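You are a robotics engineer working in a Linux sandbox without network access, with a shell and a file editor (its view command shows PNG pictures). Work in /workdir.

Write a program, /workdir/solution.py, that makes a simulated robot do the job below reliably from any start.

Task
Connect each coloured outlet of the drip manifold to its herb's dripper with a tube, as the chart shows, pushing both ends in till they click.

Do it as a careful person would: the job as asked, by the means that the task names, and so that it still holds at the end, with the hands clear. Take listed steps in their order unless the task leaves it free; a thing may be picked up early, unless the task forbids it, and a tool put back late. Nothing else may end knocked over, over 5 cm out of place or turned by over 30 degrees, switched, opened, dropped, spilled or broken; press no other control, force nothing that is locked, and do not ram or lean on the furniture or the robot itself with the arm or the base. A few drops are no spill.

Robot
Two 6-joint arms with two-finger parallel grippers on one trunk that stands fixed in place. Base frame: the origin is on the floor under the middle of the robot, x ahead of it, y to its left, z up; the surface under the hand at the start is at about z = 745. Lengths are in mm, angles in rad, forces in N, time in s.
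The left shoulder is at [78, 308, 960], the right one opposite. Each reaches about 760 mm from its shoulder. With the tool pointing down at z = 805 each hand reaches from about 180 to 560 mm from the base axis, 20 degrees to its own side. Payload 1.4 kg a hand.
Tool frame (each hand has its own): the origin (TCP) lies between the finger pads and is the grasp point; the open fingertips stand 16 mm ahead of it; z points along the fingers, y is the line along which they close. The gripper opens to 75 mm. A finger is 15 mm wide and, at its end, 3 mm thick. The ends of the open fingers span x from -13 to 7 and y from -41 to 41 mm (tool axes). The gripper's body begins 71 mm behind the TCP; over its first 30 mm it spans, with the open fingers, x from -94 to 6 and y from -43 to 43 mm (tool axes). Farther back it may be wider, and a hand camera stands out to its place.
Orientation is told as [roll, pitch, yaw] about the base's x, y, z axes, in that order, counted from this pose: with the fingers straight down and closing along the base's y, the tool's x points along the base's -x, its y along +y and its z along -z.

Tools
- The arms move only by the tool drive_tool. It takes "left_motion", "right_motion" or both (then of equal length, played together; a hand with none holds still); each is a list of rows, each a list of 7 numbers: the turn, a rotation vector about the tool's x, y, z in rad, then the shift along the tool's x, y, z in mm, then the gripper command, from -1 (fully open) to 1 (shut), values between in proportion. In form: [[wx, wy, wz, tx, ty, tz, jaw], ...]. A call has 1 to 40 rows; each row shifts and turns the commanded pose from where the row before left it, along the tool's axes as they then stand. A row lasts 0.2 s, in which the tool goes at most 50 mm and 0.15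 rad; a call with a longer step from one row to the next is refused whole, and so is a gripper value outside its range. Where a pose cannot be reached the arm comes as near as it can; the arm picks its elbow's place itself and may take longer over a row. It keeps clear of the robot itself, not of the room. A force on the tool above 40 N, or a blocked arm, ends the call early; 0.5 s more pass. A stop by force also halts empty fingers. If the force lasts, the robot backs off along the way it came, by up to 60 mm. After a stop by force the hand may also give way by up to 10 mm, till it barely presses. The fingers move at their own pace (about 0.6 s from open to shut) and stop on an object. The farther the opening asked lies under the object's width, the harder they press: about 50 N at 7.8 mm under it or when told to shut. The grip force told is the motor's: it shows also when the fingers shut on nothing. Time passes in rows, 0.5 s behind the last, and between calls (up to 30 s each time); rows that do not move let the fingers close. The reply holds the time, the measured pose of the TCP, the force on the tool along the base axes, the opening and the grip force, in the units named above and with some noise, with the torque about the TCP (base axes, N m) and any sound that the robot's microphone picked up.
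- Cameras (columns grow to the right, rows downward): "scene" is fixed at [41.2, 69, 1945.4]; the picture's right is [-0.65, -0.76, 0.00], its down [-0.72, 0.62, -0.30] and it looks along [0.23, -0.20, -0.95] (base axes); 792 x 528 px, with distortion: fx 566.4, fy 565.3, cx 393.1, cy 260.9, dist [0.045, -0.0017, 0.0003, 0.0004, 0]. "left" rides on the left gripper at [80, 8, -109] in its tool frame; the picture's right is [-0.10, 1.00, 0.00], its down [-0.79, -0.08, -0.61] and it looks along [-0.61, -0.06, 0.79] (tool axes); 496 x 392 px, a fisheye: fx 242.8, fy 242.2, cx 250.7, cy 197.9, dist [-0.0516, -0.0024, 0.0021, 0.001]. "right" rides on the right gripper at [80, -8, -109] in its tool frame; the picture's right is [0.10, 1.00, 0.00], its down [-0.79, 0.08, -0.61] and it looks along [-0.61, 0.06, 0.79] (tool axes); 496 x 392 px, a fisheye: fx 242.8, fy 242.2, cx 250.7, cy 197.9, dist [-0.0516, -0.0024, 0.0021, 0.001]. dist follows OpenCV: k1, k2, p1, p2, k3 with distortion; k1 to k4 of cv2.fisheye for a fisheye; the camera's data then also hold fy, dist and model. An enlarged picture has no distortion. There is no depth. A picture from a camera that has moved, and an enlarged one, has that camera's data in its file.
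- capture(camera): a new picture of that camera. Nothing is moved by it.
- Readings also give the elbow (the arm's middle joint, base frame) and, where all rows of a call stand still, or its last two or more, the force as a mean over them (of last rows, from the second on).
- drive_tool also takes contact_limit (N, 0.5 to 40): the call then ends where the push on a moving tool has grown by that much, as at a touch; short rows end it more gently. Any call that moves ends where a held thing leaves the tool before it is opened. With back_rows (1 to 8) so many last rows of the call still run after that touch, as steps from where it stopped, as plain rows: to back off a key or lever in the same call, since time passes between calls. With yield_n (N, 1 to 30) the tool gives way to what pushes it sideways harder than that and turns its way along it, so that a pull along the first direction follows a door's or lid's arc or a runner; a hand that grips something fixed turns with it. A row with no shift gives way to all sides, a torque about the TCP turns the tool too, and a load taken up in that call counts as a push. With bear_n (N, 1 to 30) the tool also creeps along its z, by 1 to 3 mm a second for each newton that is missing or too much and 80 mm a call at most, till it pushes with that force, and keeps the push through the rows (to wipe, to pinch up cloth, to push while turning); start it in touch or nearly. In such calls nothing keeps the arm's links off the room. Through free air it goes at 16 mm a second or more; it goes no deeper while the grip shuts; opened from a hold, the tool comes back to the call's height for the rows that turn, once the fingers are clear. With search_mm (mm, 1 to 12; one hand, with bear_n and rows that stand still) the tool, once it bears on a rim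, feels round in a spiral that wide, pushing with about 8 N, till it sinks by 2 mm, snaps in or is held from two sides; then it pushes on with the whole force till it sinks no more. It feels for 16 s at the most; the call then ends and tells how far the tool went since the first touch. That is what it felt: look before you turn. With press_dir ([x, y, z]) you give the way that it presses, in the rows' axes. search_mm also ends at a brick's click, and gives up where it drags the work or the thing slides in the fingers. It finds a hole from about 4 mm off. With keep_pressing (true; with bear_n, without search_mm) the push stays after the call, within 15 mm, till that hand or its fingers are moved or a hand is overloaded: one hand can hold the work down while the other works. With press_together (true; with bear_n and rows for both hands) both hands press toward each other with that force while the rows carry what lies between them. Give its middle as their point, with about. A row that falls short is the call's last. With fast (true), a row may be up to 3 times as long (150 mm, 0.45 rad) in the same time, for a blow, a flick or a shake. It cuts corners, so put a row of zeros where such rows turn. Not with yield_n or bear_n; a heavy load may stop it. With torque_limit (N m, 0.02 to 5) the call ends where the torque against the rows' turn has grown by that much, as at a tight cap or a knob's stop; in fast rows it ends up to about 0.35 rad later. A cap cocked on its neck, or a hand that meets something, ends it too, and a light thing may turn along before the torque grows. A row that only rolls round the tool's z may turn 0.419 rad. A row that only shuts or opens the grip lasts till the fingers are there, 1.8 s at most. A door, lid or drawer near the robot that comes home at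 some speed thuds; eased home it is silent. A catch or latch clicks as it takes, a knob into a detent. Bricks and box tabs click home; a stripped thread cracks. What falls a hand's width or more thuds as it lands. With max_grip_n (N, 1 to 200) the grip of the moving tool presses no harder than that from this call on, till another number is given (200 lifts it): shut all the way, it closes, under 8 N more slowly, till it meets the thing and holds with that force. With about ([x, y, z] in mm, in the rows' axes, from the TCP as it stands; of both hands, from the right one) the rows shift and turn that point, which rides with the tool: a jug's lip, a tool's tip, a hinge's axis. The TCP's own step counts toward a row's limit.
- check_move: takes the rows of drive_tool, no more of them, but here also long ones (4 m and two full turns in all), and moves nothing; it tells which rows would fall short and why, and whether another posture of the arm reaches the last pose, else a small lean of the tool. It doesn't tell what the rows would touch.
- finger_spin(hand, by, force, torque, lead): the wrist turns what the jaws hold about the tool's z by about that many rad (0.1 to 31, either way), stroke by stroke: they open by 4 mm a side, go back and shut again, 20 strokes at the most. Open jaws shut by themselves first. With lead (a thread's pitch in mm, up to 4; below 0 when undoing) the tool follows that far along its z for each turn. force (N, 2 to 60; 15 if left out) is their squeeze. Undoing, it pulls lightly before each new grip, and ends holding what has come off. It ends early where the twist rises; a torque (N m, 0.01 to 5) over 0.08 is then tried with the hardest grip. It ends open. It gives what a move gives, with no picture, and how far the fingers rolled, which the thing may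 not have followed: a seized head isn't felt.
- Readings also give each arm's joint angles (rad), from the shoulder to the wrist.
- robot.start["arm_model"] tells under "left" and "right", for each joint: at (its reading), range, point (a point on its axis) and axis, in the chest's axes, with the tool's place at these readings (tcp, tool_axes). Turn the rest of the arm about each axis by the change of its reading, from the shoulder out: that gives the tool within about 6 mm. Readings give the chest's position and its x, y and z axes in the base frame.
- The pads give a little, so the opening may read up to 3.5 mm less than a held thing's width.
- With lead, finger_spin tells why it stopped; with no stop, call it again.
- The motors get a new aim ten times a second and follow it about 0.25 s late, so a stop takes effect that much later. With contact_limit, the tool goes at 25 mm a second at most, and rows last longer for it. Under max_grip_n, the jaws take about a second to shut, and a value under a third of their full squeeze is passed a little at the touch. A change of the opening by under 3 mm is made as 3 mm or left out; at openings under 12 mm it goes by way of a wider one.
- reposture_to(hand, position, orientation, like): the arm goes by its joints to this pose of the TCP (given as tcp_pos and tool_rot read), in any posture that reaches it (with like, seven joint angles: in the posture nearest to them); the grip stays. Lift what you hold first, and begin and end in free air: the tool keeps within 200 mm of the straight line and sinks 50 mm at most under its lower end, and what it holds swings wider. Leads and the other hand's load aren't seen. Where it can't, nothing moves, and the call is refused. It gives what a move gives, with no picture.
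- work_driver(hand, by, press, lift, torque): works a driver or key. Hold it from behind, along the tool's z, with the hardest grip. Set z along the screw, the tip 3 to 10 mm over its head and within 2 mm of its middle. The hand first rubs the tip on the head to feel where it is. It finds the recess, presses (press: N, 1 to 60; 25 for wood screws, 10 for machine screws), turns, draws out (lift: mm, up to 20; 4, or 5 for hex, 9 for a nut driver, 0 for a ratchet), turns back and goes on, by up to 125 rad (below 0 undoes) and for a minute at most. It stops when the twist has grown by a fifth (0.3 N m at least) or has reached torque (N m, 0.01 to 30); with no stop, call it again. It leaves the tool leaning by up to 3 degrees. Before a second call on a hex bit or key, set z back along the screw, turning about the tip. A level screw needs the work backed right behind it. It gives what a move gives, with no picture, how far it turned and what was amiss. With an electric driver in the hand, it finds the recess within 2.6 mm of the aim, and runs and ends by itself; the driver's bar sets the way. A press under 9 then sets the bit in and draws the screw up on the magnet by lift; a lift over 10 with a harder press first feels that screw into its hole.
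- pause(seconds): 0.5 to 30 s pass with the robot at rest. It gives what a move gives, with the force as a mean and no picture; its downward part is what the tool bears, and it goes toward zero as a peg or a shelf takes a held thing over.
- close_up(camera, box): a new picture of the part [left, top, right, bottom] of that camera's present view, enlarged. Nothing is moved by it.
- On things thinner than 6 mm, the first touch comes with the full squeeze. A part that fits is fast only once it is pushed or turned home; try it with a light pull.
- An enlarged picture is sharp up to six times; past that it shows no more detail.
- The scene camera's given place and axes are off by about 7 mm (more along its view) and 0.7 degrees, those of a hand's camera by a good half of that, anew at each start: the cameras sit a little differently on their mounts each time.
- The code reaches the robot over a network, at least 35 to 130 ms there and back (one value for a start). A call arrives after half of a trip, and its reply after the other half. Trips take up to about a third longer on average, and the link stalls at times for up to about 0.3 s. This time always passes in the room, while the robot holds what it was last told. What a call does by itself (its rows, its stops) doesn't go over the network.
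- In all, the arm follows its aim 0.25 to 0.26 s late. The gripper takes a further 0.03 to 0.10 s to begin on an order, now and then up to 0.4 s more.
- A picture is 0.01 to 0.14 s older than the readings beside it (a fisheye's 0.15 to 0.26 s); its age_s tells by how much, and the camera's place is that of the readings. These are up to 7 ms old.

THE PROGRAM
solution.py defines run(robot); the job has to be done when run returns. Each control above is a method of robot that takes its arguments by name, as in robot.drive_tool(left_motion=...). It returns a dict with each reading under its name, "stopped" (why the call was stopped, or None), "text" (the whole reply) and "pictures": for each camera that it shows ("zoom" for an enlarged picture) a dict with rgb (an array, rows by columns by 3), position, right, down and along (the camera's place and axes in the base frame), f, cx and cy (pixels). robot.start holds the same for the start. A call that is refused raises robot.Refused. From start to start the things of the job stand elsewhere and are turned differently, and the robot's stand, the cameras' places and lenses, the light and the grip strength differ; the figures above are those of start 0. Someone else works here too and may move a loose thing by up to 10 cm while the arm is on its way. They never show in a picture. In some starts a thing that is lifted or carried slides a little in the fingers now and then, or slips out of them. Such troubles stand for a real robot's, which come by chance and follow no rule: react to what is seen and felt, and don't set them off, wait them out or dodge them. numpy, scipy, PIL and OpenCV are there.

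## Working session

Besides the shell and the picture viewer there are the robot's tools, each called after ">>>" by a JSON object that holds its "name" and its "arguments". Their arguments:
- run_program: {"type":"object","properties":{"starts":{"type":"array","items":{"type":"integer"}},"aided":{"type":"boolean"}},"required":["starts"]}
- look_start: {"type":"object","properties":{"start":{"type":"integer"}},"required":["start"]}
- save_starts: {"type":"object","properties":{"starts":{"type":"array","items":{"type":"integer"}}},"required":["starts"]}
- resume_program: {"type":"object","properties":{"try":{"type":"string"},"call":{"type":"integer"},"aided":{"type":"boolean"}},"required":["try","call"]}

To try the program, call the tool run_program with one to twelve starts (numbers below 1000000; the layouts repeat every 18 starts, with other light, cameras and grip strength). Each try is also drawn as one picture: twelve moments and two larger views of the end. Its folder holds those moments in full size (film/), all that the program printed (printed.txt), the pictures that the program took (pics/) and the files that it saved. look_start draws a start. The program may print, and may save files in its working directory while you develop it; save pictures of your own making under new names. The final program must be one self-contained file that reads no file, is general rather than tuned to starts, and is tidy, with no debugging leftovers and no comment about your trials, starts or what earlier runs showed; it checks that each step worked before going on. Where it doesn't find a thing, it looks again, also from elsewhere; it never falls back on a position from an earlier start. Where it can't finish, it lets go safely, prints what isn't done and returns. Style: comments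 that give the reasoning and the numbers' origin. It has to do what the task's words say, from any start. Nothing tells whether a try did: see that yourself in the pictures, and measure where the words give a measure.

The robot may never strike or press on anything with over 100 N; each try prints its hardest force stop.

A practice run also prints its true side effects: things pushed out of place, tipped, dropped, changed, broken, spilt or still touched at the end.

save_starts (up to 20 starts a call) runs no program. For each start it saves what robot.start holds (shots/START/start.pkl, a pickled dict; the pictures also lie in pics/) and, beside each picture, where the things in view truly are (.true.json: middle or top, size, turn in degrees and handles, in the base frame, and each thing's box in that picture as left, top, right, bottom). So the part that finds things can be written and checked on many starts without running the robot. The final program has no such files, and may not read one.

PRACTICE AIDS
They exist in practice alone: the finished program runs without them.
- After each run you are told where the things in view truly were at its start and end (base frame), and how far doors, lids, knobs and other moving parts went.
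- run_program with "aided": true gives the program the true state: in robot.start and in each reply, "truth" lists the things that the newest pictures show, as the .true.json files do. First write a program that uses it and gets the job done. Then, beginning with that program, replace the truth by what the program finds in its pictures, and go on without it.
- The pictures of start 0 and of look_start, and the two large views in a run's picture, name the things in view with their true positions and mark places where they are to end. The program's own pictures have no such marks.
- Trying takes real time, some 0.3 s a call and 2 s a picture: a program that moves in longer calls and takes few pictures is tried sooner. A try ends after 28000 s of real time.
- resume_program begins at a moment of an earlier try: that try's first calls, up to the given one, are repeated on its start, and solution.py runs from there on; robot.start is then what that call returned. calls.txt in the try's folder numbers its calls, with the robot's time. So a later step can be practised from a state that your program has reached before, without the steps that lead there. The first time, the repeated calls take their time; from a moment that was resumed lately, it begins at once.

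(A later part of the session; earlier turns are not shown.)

>>> {"name": "run_program", "arguments": {"starts": [6], "aided": true}}

```text
start 6: the program crashed; ended at 161 s after 94 calls; force stops 0; side effects: drip tube b is still touched; drip tube is still touched; picture: runs/023_start6/film.png
truly, at the start (base frame, mm): drip tube middle [478.0, 364.0, 749.0]; tube connector middle [318.0, 360.0, 752.0], turned -89.0 degrees; tube connector middle [638.0, 367.0, 752.0], turned -89.0 degrees; drip tube middle [556.0, -234.0, 749.0]; tube connector middle [396.0, -226.0, 752.0], turned -94.0 degrees; tube connector middle [716.0, -240.0, 752.0], turned -93.0 degrees; drip tube middle [465.0, 410.0, 749.0]; tube connector middle [305.0, 415.0, 752.0], turned -92.0 degrees; tube connector middle [625.0, 407.0, 752.0], turned -92.0 degrees; drip tube middle [562.0, -324.0, 749.0]; tube connector middle [402.0, -322.0, 752.0], turned -91.0 degrees; tube connector middle [723.0, -326.0, 752.0], turned -91.0 degrees; drip tube middle [525.0, 428.0, 749.0]; tube connector middle [365.0, 424.0, 752.0], turned -90.0 degrees; tube connector middle [685.0, 430.0, 752.0], turned -89.0 degrees; drip tube middle [518.0, -387.0, 749.0]
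truly, at the end (base frame, mm): drip tube middle [441.0, 65.0, 884.0]; tube connector middle [380.0, -6.0, 807.0], turned -175.0 degrees; tube connector middle [488.0, 65.0, 878.0], turned 130.0 degrees; drip tube middle [556.0, -234.0, 749.0]; tube connector middle [396.0, -226.0, 752.0], turned -94.0 degrees; tube connector middle [716.0, -240.0, 752.0], turned -93.0 degrees; drip tube middle [465.0, 410.0, 749.0]; tube connector middle [305.0, 415.0, 752.0], turned -92.0 degrees; tube connector middle [625.0, 407.0, 752.0], turned -92.0 degrees; drip tube middle [562.0, -324.0, 749.0]; tube connector middle [402.0, -322.0, 752.0], turned -91.0 degrees; tube connector middle [723.0, -326.0, 752.0], turned -91.0 degrees; drip tube middle [525.0, 428.0, 749.0]; tube connector middle [365.0, 424.0, 752.0], turned -90.0 degrees; tube connector middle [685.0, 430.0, 752.0], turned -89.0 degrees; drip tube middle [518.0, -387.0, 749.0]
 -176.0, 1)
     socket q 0.93 [-0.8 -4.7  0.8] tip [-0.5  1.4  6.6]
  held slant 29.9 lat -0.6 face [ 6.   0.4 21.5] q 0.70 tilt 1.1 w 12.9 ([380.0, -6.0, 814.0], -176.0, 1)
     socket q 0.86 [-1.6 -3.9  0.3] tip [-2.2 -0.3 -2. ]
  press 14.0 [ 0.8 -0.4 13.3] ([380.0, -6.0, 811.0], -176.0, 2)
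     # 62 ['heard=snap']
  press 22.0 [ 2.1 -3.3 18.1] ([380.0, -6.0, 807.0], -176.0, 2)
  held slant 30.8 lat -0.1 face [ 5.1  0.3 22.9] q 0.64 tilt 1.6 w 12.9 ([380.0, -6.0, 807.0], -176.0, 1)
     socket q 0.80 [-1.6 -4.6  0.9] tip [-1.1 -0.1 -9.8]
 E2 right 67
  landed 253 -97 40 -100
  grasp [ 0. 28.] 34.0
  rest q 0.82 tilt 56 az -96 [ -27.7 -299.4   10.7] ([352.0, -247.0, 757.0], 168.0, 55)
  grasp [ 0. 44.] 34.0
  rest q 0.51 tilt 56 az -96 [ -27.8 -299.4   10.6] ([351.0, -252.0, 756.0], 170.0, 66)
  down [-0.6 -0.4 -0.5]
  held slant 68.3 lat 0.4 face [17.2  0.2 15.8] q 0.91 tilt 80.2 w 12.6 ([352.0, -253.0, 790.0], 170.0, 73)
  bring yaw -312 slant 20
  held slant 68.4 lat 0.4 face [18.3  0.7 13.8] q 0.74 tilt 40.0 w 12.6 ([506.0, 69.0, 875.0], 127.0, 33)
     socket q 0.88 [ 0.7  3.4 -3.4] tip [13.  -3.2 17.4]
  pivot push 2.0 short 1.2 dz -3.1 give 5.4 [ 2.8  2.6 -1.1] (0.1, 5.5)
  pivot push 2.2 short 8.3 dz -0.6 give 5.4 [4.3 4.  0.2] (0.0, 5.5)
  pivot push 3.8 short 5.2 dz -0.5 give 5.4 [ 2.4  3.2 -1.6] (0.0, 5.7)
  pivot push 4.7 short 2.2 dz 0.2 give 5.5 [ 0.5  2.9 -0.7] (0.1, 5.5)
  held slant 37.4 lat 0.4 face [11.4  0.4 22.3] q 0.61 tilt 8.7 w 12.9 ([488.0, 65.0, 878.0], 130.0, 6)
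     socket q 0.92 [ 2.1  2.4 -3.9] tip [ 7.7  7.6 15.9]
Traceback (most recent call last):
  File "solution.py", line 1382, in run
    held=J.take(a,c); yaw,slant=J.bring(a,first,second,held); J.plug(a,second,yaw,slant,held); room.joined.append(pair); robot.film()
                                                              ~~~~~~^^^^^^^^^^^^^^^^^^^^^^^^^
  File "solution.py", line 1262, in plug
    held, top = self.pivot(arm, socket, top, yaw, held)
                ~~~~~~~~~~^^^^^^^^^^^^^^^^^^^^^^^^^^^^^
  File "solution.py", line 1210, in pivot
    arm.move(raised(start, 12), speed=15)
    ~~~~~~~~^^^^^^^^^^^^^^^^^^^^^^^^^^^^^
  File "solution.py", line 801, in move
    raise Trouble('a pose is out of reach')
<run_path>.Trouble: a pose is out of reach
```

```bash
cd /workdir; ls; wc -l src/*.py exp.py; cat src/a_geom.py src/b_cam.py src/c_fit.py
```

```text
__pycache__
dev.py
exp.py
mk.sh
mont.py
old
pics
runs
shots
sn.py
solution.py
src
start0
t1.py
t10.py
t11.py
t12.py
t13.py
t2.py
t3.py
t4.py
t5.py
t6.py
t7.py
t8.py
t9.py
v
  127 src/a_geom.py
   74 src/b_cam.py
  100 src/c_fit.py
  140 src/d_rig.py
  185 src/e_conn.py
  236 src/f_arm.py
   88 src/g_room.py
  123 src/h_plan.py
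  244 src/i_steps.py
   30 src/z_dbg.py
   36 exp.py
 1383 total
import itertools

import cv2
import numpy as np
from PIL import Image, ImageDraw, ImageFont
from scipy.optimize import linear_sum_assignment
from scipy.spatial.transform import Rotation

EX, EY, UP = np.eye(3)
DEG = np.pi / 180
HANDS = ('left', 'right')


# ---------------------------------------------------------------- geometry

def unit(v):
    v = np.asarray(v, float)
    return v / (np.linalg.norm(v, axis=-1, keepdims=True) + 1e-12)


def norm(v):
    return float(np.linalg.norm(v))


def cross(a, b):
    """Cross product of two plain vectors (numpy's own is slow for these)."""
    return np.array([a[1] * b[2] - a[2] * b[1], a[2] * b[0] - a[0] * b[2], a[0] * b[1] - a[1] * b[0]])


def rot(v):
    """Rotation matrix of a rotation vector."""
    angle = norm(v)
    x, y, z = np.asarray(v, float) / (angle + 1e-15)
    k = np.array([[0, -z, y], [z, 0, -x], [-y, x, 0]])
    return np.eye(3) + np.sin(angle) * k + (1 - np.cos(angle)) * k @ k


def rotvec(R):
    return Rotation.from_matrix(R).as_rotvec()


def angle_between(a, b):
    return float(np.arctan2(norm(cross(a, b)), np.dot(a, b)))


def turn_onto(a, b):
    """The least rotation that takes direction a to direction b."""
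    return rot(unit(cross(a, b)) * angle_between(a, b))


def heading(azimuth):
    return np.array([np.cos(azimuth), np.sin(azimuth), 0.])


def azimuth_of(v):
    return float(np.arctan2(v[1], v[0]))


def wrap(angle):
    return (angle + np.pi) % (2 * np.pi) - np.pi


def tool_axes(yaw, lean=0.):
    """Tool pointing down with its camera behind the heading yaw; lean swings the fingertips toward that heading."""
    return rot(UP * yaw) @ rot(-EY * lean) @ np.diag([-1., 1., -1.])


# ---------------------------------------------------------------- arm kinematics

JOINTS = [0, 1, 3, 4, 5, 6]                  # the third of the seven readings is a joint that this arm lacks
WRIST = np.array([-44., 0., -166.5])         # where the last two axes meet, in tool axes (from arm_model)
SHOULDER_OUT, UPPER_ARM, FOREARM, FOREARM_RISE, WRIST_LINK = 20., 264., 245., 60., 73.7   # from arm_model


class Kinematics:
    """One arm: base turn, three parallel pitch joints, wrist swing and wrist roll."""

    def __init__(self, start, hand):
        model = start['arm_model'][hand]
        self.base = np.array(start['chest position']) + [*model['point'][0][:2], model['point'][1][2]]
        self.side = -np.sign(model['axis'][0][2])          # the two arms are mirror images
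        self.low, self.high = np.array(model['range'])[JOINTS].T

    def chain(self, q):
        """TCP, tool axes, and a point on each joint's axis with that axis."""
        out = heading(-self.side * q[0])
        across = cross(UP, out)
        link = lambda a: np.sin(a) * out + np.cos(a) * UP
        shoulder = self.base + SHOULDER_OUT * out
        elbow = shoulder + UPPER_ARM * link(q[1])
        pitch = elbow + FOREARM * link(q[1] + q[2]) + FOREARM_RISE * link(q[1] + q[2] - np.pi / 2)
        last, swing = link(q[1] + q[2] + q[3]), link(q[1] + q[2] + q[3] - np.pi / 2)
        wrist = pitch + WRIST_LINK * last
        z = rot(swing * self.side * (q[4] - np.pi / 2)) @ last
        x = rot(-z * self.side * q[5]) @ -swing
        R = np.stack([x, cross(z, x), z], 1)
        points = np.array([self.base, shoulder, elbow, pitch, wrist, wrist])
        axes = np.array([-self.side * UP, across, across, across, self.side * swing, -self.side * z])
        return wrist - R @ WRIST, R, points, axes

    def pose(self, q):
        return self.chain(q)[:2]

    def joints(self, p, R):
        """Joint angles for a tool pose, elbow up; None if it is too far away."""
        wrist = p + R @ WRIST - self.base
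        azimuth = azimuth_of(wrist)
        out = heading(azimuth)
        x, z = R[:, 0], R[:, 2]
        total = np.arctan2(z @ out, z[2]) % (2 * np.pi)
        last = np.sin(total) * out + np.cos(total) * UP
        swing = -np.cos(total) * out + np.sin(total) * UP
        pitch = wrist - WRIST_LINK * last - SHOULDER_OUT * out
        reach, fore = norm(pitch), np.hypot(FOREARM, FOREARM_RISE)
        bend = (reach ** 2 - UPPER_ARM ** 2 - fore ** 2) / (2 * UPPER_ARM * fore)
        if abs(bend) >= 1:
            return None
        bend = np.arccos(bend)
        shoulder = np.arctan2(pitch @ out, pitch[2]) - np.arctan2(fore * np.sin(bend), UPPER_ARM + fore * np.cos(bend))
        elbow = bend + np.arctan2(FOREARM_RISE, FOREARM)
        return np.array([-self.side * azimuth, shoulder, elbow, total - shoulder - elbow,
                         np.pi / 2 + self.side * np.arctan2(cross(last, z) @ swing, last @ z),
                         -self.side * np.arctan2(cross(-swing, x) @ z, -swing @ x)])

    def margin(self, q):
        """How far (rad) the nearest joint stays from its limit; a nearly straight elbow counts as a limit."""
        return float(min(np.min(q - self.low), np.min(self.high - q), q[2] - 0.5))


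# ---------------------------------------------------------------- pictures

class View:
    """A picture with its camera's place, axes and lens."""

    def __init__(self, picture):
        self.rgb = np.ascontiguousarray(picture['rgb'])
        self.position = np.array(picture['position'], float)
        u, _, vt = np.linalg.svd(np.stack([picture[k] for k in ('right', 'down', 'along')], 1))
        self.axes = u @ vt
        self.focal = np.array([picture['f'], picture.get('fy', picture['f'])], float)
        self.centre = np.array([picture['cx'], picture['cy']], float)
        self.dist = np.array(picture['dist'], float) if 'dist' in picture else None
        self.fisheye = picture.get('model') == 'fisheye'
        self.size = np.array(self.rgb.shape[1::-1])
        self.soft = cv2.GaussianBlur(self.rgb.astype(np.float32), (0, 0), 0.7)

    def project(self, points):
        local = (np.asarray(points, float) - self.position) @ self.axes
        xy, z, d = local[..., :2], local[..., 2:], self.dist
        if self.fisheye:
            r = np.linalg.norm(xy, axis=-1, keepdims=True) + 1e-9
            t = np.minimum(np.arctan2(r, z), 1.6)
            xy = xy / r * t * (1 + t ** 2 * (d[0] + t ** 2 * (d[1] + t ** 2 * (d[2] + t ** 2 * d[3]))))
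        else:
            xy = xy / np.maximum(z, 1.)
            if d is not None:
                r2 = np.minimum((xy ** 2).sum(-1, keepdims=True), 2.)
                xy = xy * (1 + r2 * (d[0] + r2 * d[1]) + 2 * (xy @ d[[3, 2]])[..., None]) + r2 * d[[3, 2]]
        return xy * self.focal + self.centre

    def rays(self, pixels):
        xy = (np.atleast_2d(pixels) - self.centre) / self.focal
        if self.dist is not None:
            undo = cv2.fisheye.undistortPoints if self.fisheye else cv2.undistortPoints
            xy = undo(xy[:, None], np.eye(3), self.dist).reshape(-1, 2)
        return unit(np.c_[xy, np.ones(len(xy))] @ self.axes.T)

    def on_level(self, pixels, z):
        """Where the rays of these pixels meet the level plane at height z."""
        rays = self.rays(pixels)
        return self.position + rays * (z - self.position[2]) / np.minimum(rays[:, 2:], -1e-3)

    def shows(self, points, border=3):
        """Which points fall inside the picture; a fisheye is black beyond about 63 degrees off its axis."""
        pixels = self.project(points)
        ahead = unit(np.asarray(points, float) - self.position) @ self.axes[:, 2] > np.cos(61 * DEG)
        return ahead & np.all((pixels >= border) & (pixels <= self.size - 1 - border), -1)

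    def pixels_per_mm(self, point):
        return self.focal[0] / norm(point - self.position)

    def box_around(self, points, border):
        """A square part of the picture that holds the points with border mm to spare."""
        points = np.atleast_2d(points)
        pixels = self.project(points)
        half = np.ptp(pixels, axis=0).max() / 2 + border * self.pixels_per_mm(points.mean(0))
        half = np.clip(half, self.size[0] / 14, self.size[1] / 2 - 1)      # past six times, zoom shows nothing more
        middle = np.clip((pixels.min(0) + pixels.max(0)) / 2, half, self.size - half)
        return [int(x) for x in (*(middle - half), *(middle + half))]

    def sample(self, pixels, image=None):
        grid = np.asarray(pixels, np.float32)
        flat = grid if grid.ndim == 3 else grid.reshape(-1, 1, 2)
        out = cv2.remap(self.soft if image is None else image, flat, None, cv2.INTER_LINEAR,
                        borderMode=cv2.BORDER_REPLICATE)
        return out.reshape(grid.shape[:-1] + out.shape[2:])

    def flatten(self, corner, right, down, columns, rows, image=None):
        """A plane seen square-on: right and down are the steps in mm from one pixel to the next."""
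        i, j = np.meshgrid(np.arange(columns), np.arange(rows))
        return self.sample(self.project(corner + i[..., None] * right + j[..., None] * down), image)


# ---------------------------------------------------------------- fitting known shapes to edges

class Pose:
    """A rigid placement: world = R @ own + t."""

    def __init__(self, t, R=np.eye(3)):
        self.t, self.R = np.array(t, float), np.array(R, float)

    def __call__(self, points):
        return np.asarray(points, float) @ self.R.T + self.t

    def __matmul__(self, other):
        return Pose(self(other.t), self.R @ other.R)

    def inverse(self):
        return Pose(-self.R.T @ self.t, self.R.T)

    def nudged(self, step, pivot):
        """Shifted by step[:3] and turned by step[3:] about the pivot."""
        Q = rot(step[3:])
        return Pose(pivot + Q @ (self.t - pivot) + step[:3], Q @ self.R)

    @property
    def z(self):
        return self.R[:, 2]


def pixel_rates(view, points, pivot):
    """Pixels moved by each point for each of the six parts of a nudge: shape (points, 2, 6)."""
    pixels = view.project(points)
    moves = [e + 0 * points for e in np.eye(3)] + [np.cross(e, points - pivot) for e in np.eye(3)]
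    sizes = [1e-2] * 3 + [1e-4] * 3
    return np.stack([(view.project(points + s * m) - pixels) / s for s, m in zip(sizes, moves)], -1)


def edge_normals(view, points, tangents):
    pixels = view.project(points)
    along = unit(view.project(points + 0.05 * tangents) - pixels)
    return pixels, np.stack([along[:, 1], -along[:, 0]], 1)


def find_edges(view, pixels, normals, reach, gate=None):
    """The best colour step along each normal within reach: its offset in pixels and a weight from 0 to 1."""
    step = 0.5 if reach < 4 else 1.
    d = np.arange(-np.ceil(reach / step) - 4, np.ceil(reach / step) + 5) * step
    line = pixels[:, None] + d[None, :, None] * normals[:, None]
    side = np.stack([-normals[:, 1], normals[:, 0]], 1)[:, None]
    colours = (view.sample(line - side) + view.sample(line) + view.sample(line + side)) / 3
    before, after = colours[:, 3:-5], colours[:, 5:-3]
    contrast = np.linalg.norm(after - before, axis=2) / step / (np.linalg.norm(after + before, axis=2) / 2 + 40)
    d = d[4:-4]
    score = np.sqrt(contrast) * np.exp(-0.5 * (d / reach) ** 2)
    if gate is not None:
        score = score * gate(colours[:, :-8], colours[:, 8:])
    score[:, 1:-1] *= (contrast[:, 1:-1] >= contrast[:, :-2]) & (contrast[:, 1:-1] > contrast[:, 2:])
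    i, k = score[:, 1:-1].argmax(1) + 1, np.arange(len(pixels))
    a, b, c = contrast[k, i - 1], contrast[k, i], contrast[k, i + 1]
    offset = d[i] + step * np.clip(0.5 * (a - c) / (a - 2 * b + c - 1e-9), -0.5, 0.5)
    return offset, np.clip((score[k, i] - 0.12) / 0.15, 0, 1)


def fit_edges(views, outline, pose, pivot, firmness, reaches, anchor=None):
    """Nudges pose till the shape's edges lie on the pictures' edges.

    outline(view, pose) gives groups of points, tangents, weights and a colour gate; firmness is the 6 x 6
    information with which the pose is tied to anchor. Returns the pose, the share of edge points that fit, and the information gained.
    """
    anchor = anchor or pose
    for reach in reaches:
        rates, offsets, weights, full = [], [], [], 1e-9
        for view in views:
            for points, tangents, weight, gate in outline(view, pose):
                seen = view.shows(points) & (weight > 0)
                if seen.any():
                    pixels, normals = edge_normals(view, points[seen], tangents[seen])
                    offset, strength = find_edges(view, pixels, normals, reach, gate)
                    rates.append(np.einsum('ni,nij->nj', normals, pixel_rates(view, points[seen], pivot)))
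                    offsets.append(offset)
                    weights.append(strength * weight[seen])
                    full += weight[seen].sum()
        if not rates:
            return pose, 0., np.zeros((6, 6))
        rates, offsets, weights = (np.concatenate(x) for x in (rates, offsets, weights))
        back = anchor @ pose.inverse()
        pull = firmness @ np.r_[back(pivot) - pivot, rotvec(back.R)]
        step = np.zeros(6)
        for scale in np.maximum(reach / np.array([1, 2, 3, 4]), 0.5):
            trust = weights / (1 + ((offsets - rates @ step) / scale) ** 2) ** 1.5
            gained = (rates.T * trust) @ rates
            step = np.linalg.solve(firmness + gained, pull + (rates.T * trust) @ offsets)
        pose = pose.nudged(step, pivot)
    close = np.abs(offsets - rates @ step) < max(0.8, reach / 2.5)
    return pose, float((weights * close).sum() / full), gained


def spread(shift, turn):
    """Information of a pose that is known to shift (mm) and turn (degrees), each one number or three."""
    return np.diag(1 / np.r_[np.ones(3) * shift, np.ones(3) * np.multiply(turn, DEG)] ** 2)
```

```bash
cd /workdir; cat src/d_rig.py src/e_conn.py
```

```text
# ---------------------------------------------------------------- manifold and planter

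# Sizes of the parts, measured in pictures from the hand cameras. The rig's own frame has its origin on the table
# under the middle outlet and x toward the planter.
TABLE = 745.
COUNT = 7
OUTLET_PITCH, OUTLET_TOP = 56., 52.
DRIPPER_PITCH, DRIPPER_TOP, DRIPPER_BACK = 74., 100., 105.
SOCKET_SIZES = [(12.3, 14.)] * COUNT + [(11.5, 16.6)] * COUNT      # radius and height
SOCKETS = np.array([[0, OUTLET_PITCH * (3 - i), OUTLET_TOP] for i in range(COUNT)] +
                   [[DRIPPER_BACK, DRIPPER_PITCH * (3 - i), DRIPPER_TOP] for i in range(COUNT)])


def socket_edges(eye, index, n):
    """Points and tangents on the visible edges of an upright socket, all in the rig's frame, and their weights."""
    top, (radius, height) = SOCKETS[index], SOCKET_SIZES[index]
    toward = eye - top
    facing = azimuth_of(toward)
    graze = np.arccos(min(1., radius / np.hypot(toward[0], toward[1])))
    angles = np.r_[(np.arange(n) + 0.5) * 2 * np.pi / n - np.pi, np.linspace(-0.85, 0.85, n // 3) * graze]
    drop = np.r_[np.zeros(n), np.full(n // 3, height)]
    weight = np.r_[np.where(np.abs(angles[:n]) < graze, 0.6, 1.), np.full(n // 3, float(graze > 0.5))]
    sides = max(1, n // 10)
    angles = np.r_[angles, [graze] * sides, [-graze] * sides]
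    drop = np.r_[drop, np.tile((np.arange(sides) + 0.5) / sides * height, 2)]
    weight = np.r_[weight, np.full(2 * sides, float(graze > 0.8))]
    out = np.stack([np.cos(facing + angles), np.sin(facing + angles), 0 * angles], 1)
    tangents = np.cross(UP, out)
    tangents[-2 * sides:] = UP
    return top + radius * out - drop[:, None] * UP, tangents, weight


def rig_outline(which, hidden=None):
    def outline(view, pose):
        eye = pose.inverse()(view.position)
        parts = [socket_edges(eye, i, int(np.clip(20 * view.pixels_per_mm(pose(SOCKETS[i])), 12, 70)))
                 for i in which]
        points, tangents, weights = (np.concatenate(x) for x in zip(*parts))
        points = pose(points)
        return [(points, tangents @ pose.R.T, weights * ~hidden(view, points) if hidden else weights, None)]
    return outline


def socket_matches(view, slopes, pose, index, reach):
    """Shifts in the picture, up to reach pixels, at which a socket's outline lies on edges, with their merits."""
    points, tangents, weights = socket_edges(pose.inverse()(view.position), index, 24)
    pixels, normals = edge_normals(view, pose(points), tangents @ pose.R.T)
    size = 2 * reach + 1
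    total = np.zeros((size, size), np.float32)
    for pixel, normal, weight in zip(pixels, normals, weights):
        direction = int(round(azimuth_of(normal) / np.pi * len(slopes))) % len(slopes)
        total += weight * cv2.getRectSubPix(slopes[direction], (size, size), tuple(map(float, pixel)))
    total /= weights.sum()
    rows, columns = np.nonzero((total >= cv2.dilate(total, np.ones((5, 5)))) & (total > 0.3))
    best = np.argsort(-total[rows, columns])[:6]
    return [(np.array([columns[k] - reach, rows[k] - reach], float), float(total[rows[k], columns[k]])) for k in best]


def edge_slopes(view):
    """For eight directions, how clearly each pixel lies on an edge across that direction (0 to 1)."""
    image = np.log(view.soft + 25)
    dx, dy = cv2.Sobel(image, cv2.CV_32F, 1, 0) / 8, cv2.Sobel(image, cv2.CV_32F, 0, 1) / 8
    whole = np.sqrt((dx ** 2 + dy ** 2).sum(2)) + 1e-6
    slopes = []
    for angle in np.arange(8) * np.pi / 8:
        part = np.linalg.norm(float(np.cos(angle)) * dx + float(np.sin(angle)) * dy, axis=2)
        slopes.append(cv2.GaussianBlur((part / whole) ** 4 * whole / (whole + 0.04), (0, 0), 0.7))
    return slopes


def locate_rig(view, guess, shift, turn, hidden=None):
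    """The rig's pose in a hand camera's picture, from a guess good to shift (mm) and turn (degrees about the camera).

    The sockets are matched one after the other, each match narrowing where the next may lie; the best chains are
    kept. Returns the pose, the matched sockets and the information gained, or None with fewer than four matches.
    """
    tops = guess(SOCKETS)
    usable = view.shows(tops, 0) & (unit(view.position - tops) @ guess.z > 0.15)
    if hidden:
        usable &= ~hidden(view, tops)
    rates = pixel_rates(view, tops, view.position)
    slopes = edge_slopes(view)
    prior = np.linalg.inv(spread(shift, turn))
    chains = [(0., np.zeros(6), prior, [])]
    for i in sorted(np.flatnonzero(usable), key=lambda i: norm(tops[i] - view.position)):
        J = rates[i]
        reach = int(np.clip(2.8 * np.sqrt(np.diag(J @ prior @ J.T).max()) + 2, 4, 60))
        matches = socket_matches(view, slopes, guess, i, reach)
        grown = list(chains)
        for merit, mean, cover, used in chains:
            doubt = J @ cover @ J.T + np.eye(2) * (0.8 + 0.04 * norm(J @ mean)) ** 2
            inverse = np.linalg.inv(doubt)
            gain = cover @ J.T @ inverse
            for offset, quality in matches:
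                miss = offset - J @ mean
                worth = 22 * (quality - 0.25) - 0.5 * miss @ inverse @ miss - 0.5 * np.log(np.linalg.det(doubt))
                if worth > -2:
                    grown.append((merit + worth, mean + gain @ miss, cover - gain @ J @ cover, used + [i]))
        chains = sorted(grown, key=lambda chain: -chain[0])[:40]
    _, mean, _, used = chains[0]
    if len(used) < 4:
        return None
    pose, _, gained = fit_edges([view], rig_outline(used, hidden), guess.nudged(mean, view.position), view.position,
                                spread(shift, turn), (3, 2, 1.5), guess)
    return pose, used, gained


def shifted(image, dx, dy):
    return cv2.warpAffine(image, np.float32([[1, 0, dx], [0, 1, dy]]), image.shape[1::-1],
                          flags=cv2.INTER_LINEAR | cv2.WARP_INVERSE_MAP)


def search_rig(view):
    """The rig's pose from an overview, as two rows of seven evenly spaced discs, and how clear they are."""
    corner, cell = np.array([100., -700., TABLE]), 2.

    def discs(height):
        plan = view.flatten(corner + UP * height, cell * EX, cell * EY, 300, 700)
        plan = cv2.GaussianBlur(np.log(plan + 12), (0, 0), 1.5)
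        ring = lambda mm, n: np.stack([shifted(plan, *(mm / cell * heading(a))[:2]) for a in np.arange(n) * 2 * np.pi / n])
        face, around = ring(6.6, 8), ring(21, 12)
        colour = face.mean(0)
        steps = np.linalg.norm(around - colour, axis=3) * (0.3 + 0.7 * (around.max(3) < colour.max(2) + 0.1))
        rough = np.linalg.norm(face - colour, axis=3).mean(0)
        return np.sqrt(np.clip(np.sort(steps, axis=0)[2:8].mean(0) - 1.5 * rough, 0, None))

    def row(likeness, pitch, yaw):
        at = lambda k: shifted(likeness, *(k * pitch / cell * heading(yaw + np.pi / 2))[:2])
        return np.mean([at(k) for k in range(-3, 4)], 0) - 0.5 * np.mean([at(k + 0.5) for k in range(-4, 4)], 0)

    outlets, drippers, best = discs(OUTLET_TOP), discs(DRIPPER_TOP), (-np.inf, None)
    for yaw in np.arange(-12, 13) * DEG:
        behind = cv2.dilate(row(drippers, DRIPPER_PITCH, yaw), np.ones((5, 5), np.uint8))
        total = row(outlets, OUTLET_PITCH, yaw) + shifted(behind, *(DRIPPER_BACK / cell * heading(yaw))[:2])
        j, i = np.unravel_index(total.argmax(), total.shape)
        if total[j, i] > best[0]:
            best = float(total[j, i]), Pose(corner + cell * np.array([i, j, 0]), rot(UP * yaw))
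    return best[1], best[0]


# ---------------------------------------------------------------- tube connectors

# A connector's own frame has its origin in the middle of the teal body's front face and z along the spigot.
BODY_RADIUS, BODY_STRAIGHT, BODY_LENGTH, TAIL_RADIUS = 6.85, 22.7, 30.7, 4.1
SPIGOT_RADIUS, SPIGOT_LENGTH = 2.15, 10.


def tealness(rgb):
    """0 to 1. Green and blue are about equal and red is well under them; leaves and the outlets fail one or both."""
    r, g, b = rgb[..., 0], rgb[..., 1], rgb[..., 2]
    return np.clip(((np.minimum(g, b) - r - 0.7 * np.abs(g - b)) / (np.maximum(g, b) + 12) - 0.06) / 0.22, 0, 1)


def teal_inside(inner, outer):
    """Gate for the body's edge. In the shade between the fingers the teal turns nearly black, which counts too."""
    shaded = dark_inside(inner, outer) * np.clip((70 - inner.max(-1)) / 25, 0, 1)
    return np.maximum(np.clip((tealness(inner) - tealness(outer)) / 0.4, 0, 1), 0.8 * shaded)


def dark_inside(inner, outer):
    return np.clip((outer.max(-1) / (inner.max(-1) + 8) - 1.1) / 0.4, 0, 1)


def is_faceted(back):
    """The body's middle is a prism, a little wider than its round ends and of varying width."""
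    return (back > 3.2) & (back < 19.8)


def silhouette(eye, face, axis):
    """Points on the outline of the teal body with their outward normals; face and axis may be stacks of guesses.

    Also gives how far behind the face each point lies.
    """
    face, axis = face[..., None, :], axis[..., None, :]
    ray = unit(face - 12 * axis - eye)
    side = unit(np.cross(ray, axis))
    ahead = np.cross(side, ray)
    slant = (ahead * axis).sum(-1, keepdims=True)
    taper = np.arctan2(BODY_RADIUS - TAIL_RADIUS, BODY_LENGTH - BODY_STRAIGHT)
    cone = np.arccos(np.clip(-np.sin(taper) / slant, -1, 1))
    squash = np.sqrt(np.maximum(1 - slant ** 2, 0.02))
    arc = lambda round_ring: np.arctan2(np.sin(round_ring) * squash, np.cos(round_ring))
    tail = np.arctan2(np.sin(cone), np.cos(cone) * squash)
    along = lambda values: np.reshape(values, (-1, 1)) + 0 * slant
    share = np.linspace(0.15, 0.85, 4)
    parts = [(arc(along(np.linspace(5, 80, 8) * DEG)), along(np.zeros(8))),
             (along(np.full(10, np.pi / 2)), along(np.linspace(1, BODY_STRAIGHT - 1, 10))),
             (cone + 0 * along(share), along(BODY_STRAIGHT + share * (BODY_LENGTH - BODY_STRAIGHT))),
             (arc(tail + (np.pi - tail) * along([0.1, 0.25])), along([BODY_LENGTH] * 2))]
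    angle, back = (np.concatenate(x + x, -2) for x in zip(*parts))
    angle = angle * np.repeat([1., -1.], angle.shape[-2] // 2)[:, None]
    normals = np.cos(angle) * ahead + np.sin(angle) * side
    radius = np.interp(back, [BODY_STRAIGHT, BODY_LENGTH], [BODY_RADIUS, TAIL_RADIUS]) + 0.35 * is_faceted(back)
    radial = unit(normals - (normals * axis).sum(-1, keepdims=True) * axis)
    return face - back * axis + radius * radial, normals, back[..., 0]


def connector_outline(hidden=None):
    def outline(view, pose):
        points, normals, back = silhouette(view.position, pose.t, pose.z)
        weights = np.where(is_faceted(back), 0.3, 1.)
        if hidden:
            weights = weights * ~hidden(view, points + normals)
        ray = unit(pose.t - view.position)
        side = unit(cross(ray, pose.z))
        ahead = cross(side, ray)
        clear = BODY_RADIUS * max(0., ray @ pose.z) / (ahead @ pose.z) + 1      # the body hides the spigot's root
        along = np.tile([5.5, 6.5, 7.5], 2)
        out = np.repeat([1., -1.], 3)[:, None] * side
        spigot = pose.t + along[:, None] * pose.z + SPIGOT_RADIUS * out
        return [(points, np.cross(ray, normals), weights, teal_inside),
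                (spigot, np.cross(ray, out), 1. * (along > clear), dark_inside)]
    return outline


def teal_match(view, teal, face, axis, margin, hidden=None):
    """For stacks of guesses: how teal the picture is just inside the outline and not just outside (at best 1)."""
    points, normals, _ = silhouette(view.position, face, axis)
    step = view.sample(view.project(points - margin * normals), teal) - view.sample(view.project(points + margin * normals), teal)
    weight = ~hidden(view, points + normals) if hidden else np.ones(step.shape)
    return (step * weight).sum(-1) / np.maximum(weight.sum(-1), 20)


def placed(face, axis):
    return Pose(face, turn_onto(-UP, axis) @ np.diag([-1., 1., -1.]))


def middle_of(connector):
    return connector([0, 0, -BODY_LENGTH / 2])


def resting_height(axis):
    """Height of the front face's middle over the table for a connector that leans on its spigot or lies flat."""
    down = np.clip(-axis[..., 2], 0, 1)
    level = np.sqrt(1 - down ** 2)
    return np.maximum(BODY_RADIUS * level, SPIGOT_LENGTH * down + 1.3 * level)


def tube_behind(view, face, axis):
    """How much darker the picture is where the tube should leave than beyond the spigot's tip (-1 to 1)."""
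    side = unit(np.cross(face - view.position, axis))

    def darkest(distances):
        line = face[..., None, :] + distances[:, None] * axis[..., None, :]
        strip = [view.sample(view.project(line + k * side[..., None, :])).max(-1) for k in (-2, 0, 2)]
        return np.min(strip, 0).mean(-1)

    behind, beyond = darkest(np.linspace(-52, -38, 4)), darkest(np.linspace(15, 24, 4))
    return (beyond - behind) / (beyond + behind + 10)


def teal_spots(view):
    """Pixels in the middle of teal patches as big as a connector near the table; larger patches are split."""
    count, labels, stats, _ = cv2.connectedComponentsWithStats((tealness(view.soft) > 0.4).astype(np.uint8))
    spots = []
    for k in np.flatnonzero(stats[1:, cv2.CC_STAT_AREA] >= 6) + 1:
        pixels = np.argwhere(labels == k)[:, ::-1].astype(float)
        point = view.on_level(pixels.mean(0), TABLE + 10)[0]
        if not (0 < point[0] < 900 and abs(point[1]) < 900):
            continue
        size = len(pixels) / view.pixels_per_mm(point) ** 2 / (2 * BODY_RADIUS * BODY_LENGTH)
        if 0.15 < size < 3.5:
            spots.append(pixels.mean(0))
        if 1.4 < size < 3.5:
            for direction in np.linalg.svd(pixels - pixels.mean(0), full_matrices=False)[2]:
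                half = (pixels - pixels.mean(0)) @ direction > 0
                spots += [pixels[half].mean(0), pixels[~half].mean(0)]
    return spots


def connector_at(view, spot, tilts):
    """The connector resting on the table that explains a teal patch best, and how well (at best about 1).

    tilts are the angles from the vertical that come into question.
    """
    axes = np.array([np.sin(t) * heading(a) - np.cos(t) * UP for t in tilts for a in np.arange(0, 360, 10) * DEG])
    middles = view.on_level(np.tile(spot, (len(axes), 1)),
                            TABLE + (resting_height(axes) - 0.47 * BODY_LENGTH * axes[:, 2])[:, None])
    faces = middles + 0.47 * BODY_LENGTH * axes
    scale = view.pixels_per_mm(middles[0])
    teal = cv2.GaussianBlur(tealness(view.soft), (0, 0), max(0.5, 0.8 * scale))
    margin = max(2., 1.3 / scale)
    merit = teal_match(view, teal, faces, axes, margin) + 0.3 * tube_behind(view, faces, axes)
    best = merit.argmax()
    return placed(faces[best], axes[best]), float(merit[best])


def refine_resting(views, connector):
    """Edge fit of a connector that rests on something. A picture tells its distance poorly, so the height of its
    resting point is kept near: the tip's if it leans on that, else the middle's."""
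    leaning = connector.z[2] < -0.3
    pivot = connector([0, 0, SPIGOT_LENGTH]) if leaning else middle_of(connector)
    level = unit(cross(UP, connector.z))
    firmness = spread([8, 8, 1.5], 20)
    firmness[3:, 3:] += np.outer(level, level) / ((15 if leaning else 3) * DEG) ** 2
    scale = views[-1].pixels_per_mm(pivot)
    reaches = np.maximum(np.array([4., 3., 2., 1.2, 0.7, 0.5]) * scale, 1.5)
    return fit_edges(views, connector_outline(), connector, pivot, firmness, reaches)[:2]


PINCH = np.array([-1., 0., 8.])      # middle of the pads' hold in tool axes: a lightly held connector turns about it
OVERHANG = 15.                       # from there to the connector's face, so that the face clears the fingertips


def held_as(slant, overhang=OVERHANG):
    """A held connector in tool axes; slant is the angle from the tool's z to the spigot, toward the camera."""
    axis = np.array([np.sin(slant), 0, np.cos(slant)])
    return placed(PINCH + overhang * axis, axis)


def slant_of(held):
    return float(np.arctan2(held.z[0], held.z[2]))


def refine_held(view, tool, guesses, hidden):
    """Edge fit of the connector between the pads, from several guesses. Returns it in tool axes with its fit."""
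    axes = np.kron(np.eye(2), tool.R)
    firmness = axes @ spread([2.5, 1., 2.5], [1.5, 12, 1.5]) @ axes.T      # the pads leave it free in their plane only
    reaches = np.array([2.5, 1.5, 0.8, 0.5, 0.35]) * view.pixels_per_mm(tool.t)
    fits = [fit_edges([view], connector_outline(hidden), tool @ guess, tool(PINCH), firmness, reaches)[:2]
            for guess in guesses]
    best, quality = max(fits, key=lambda fit: fit[1])
    return tool.inverse() @ best, quality
```

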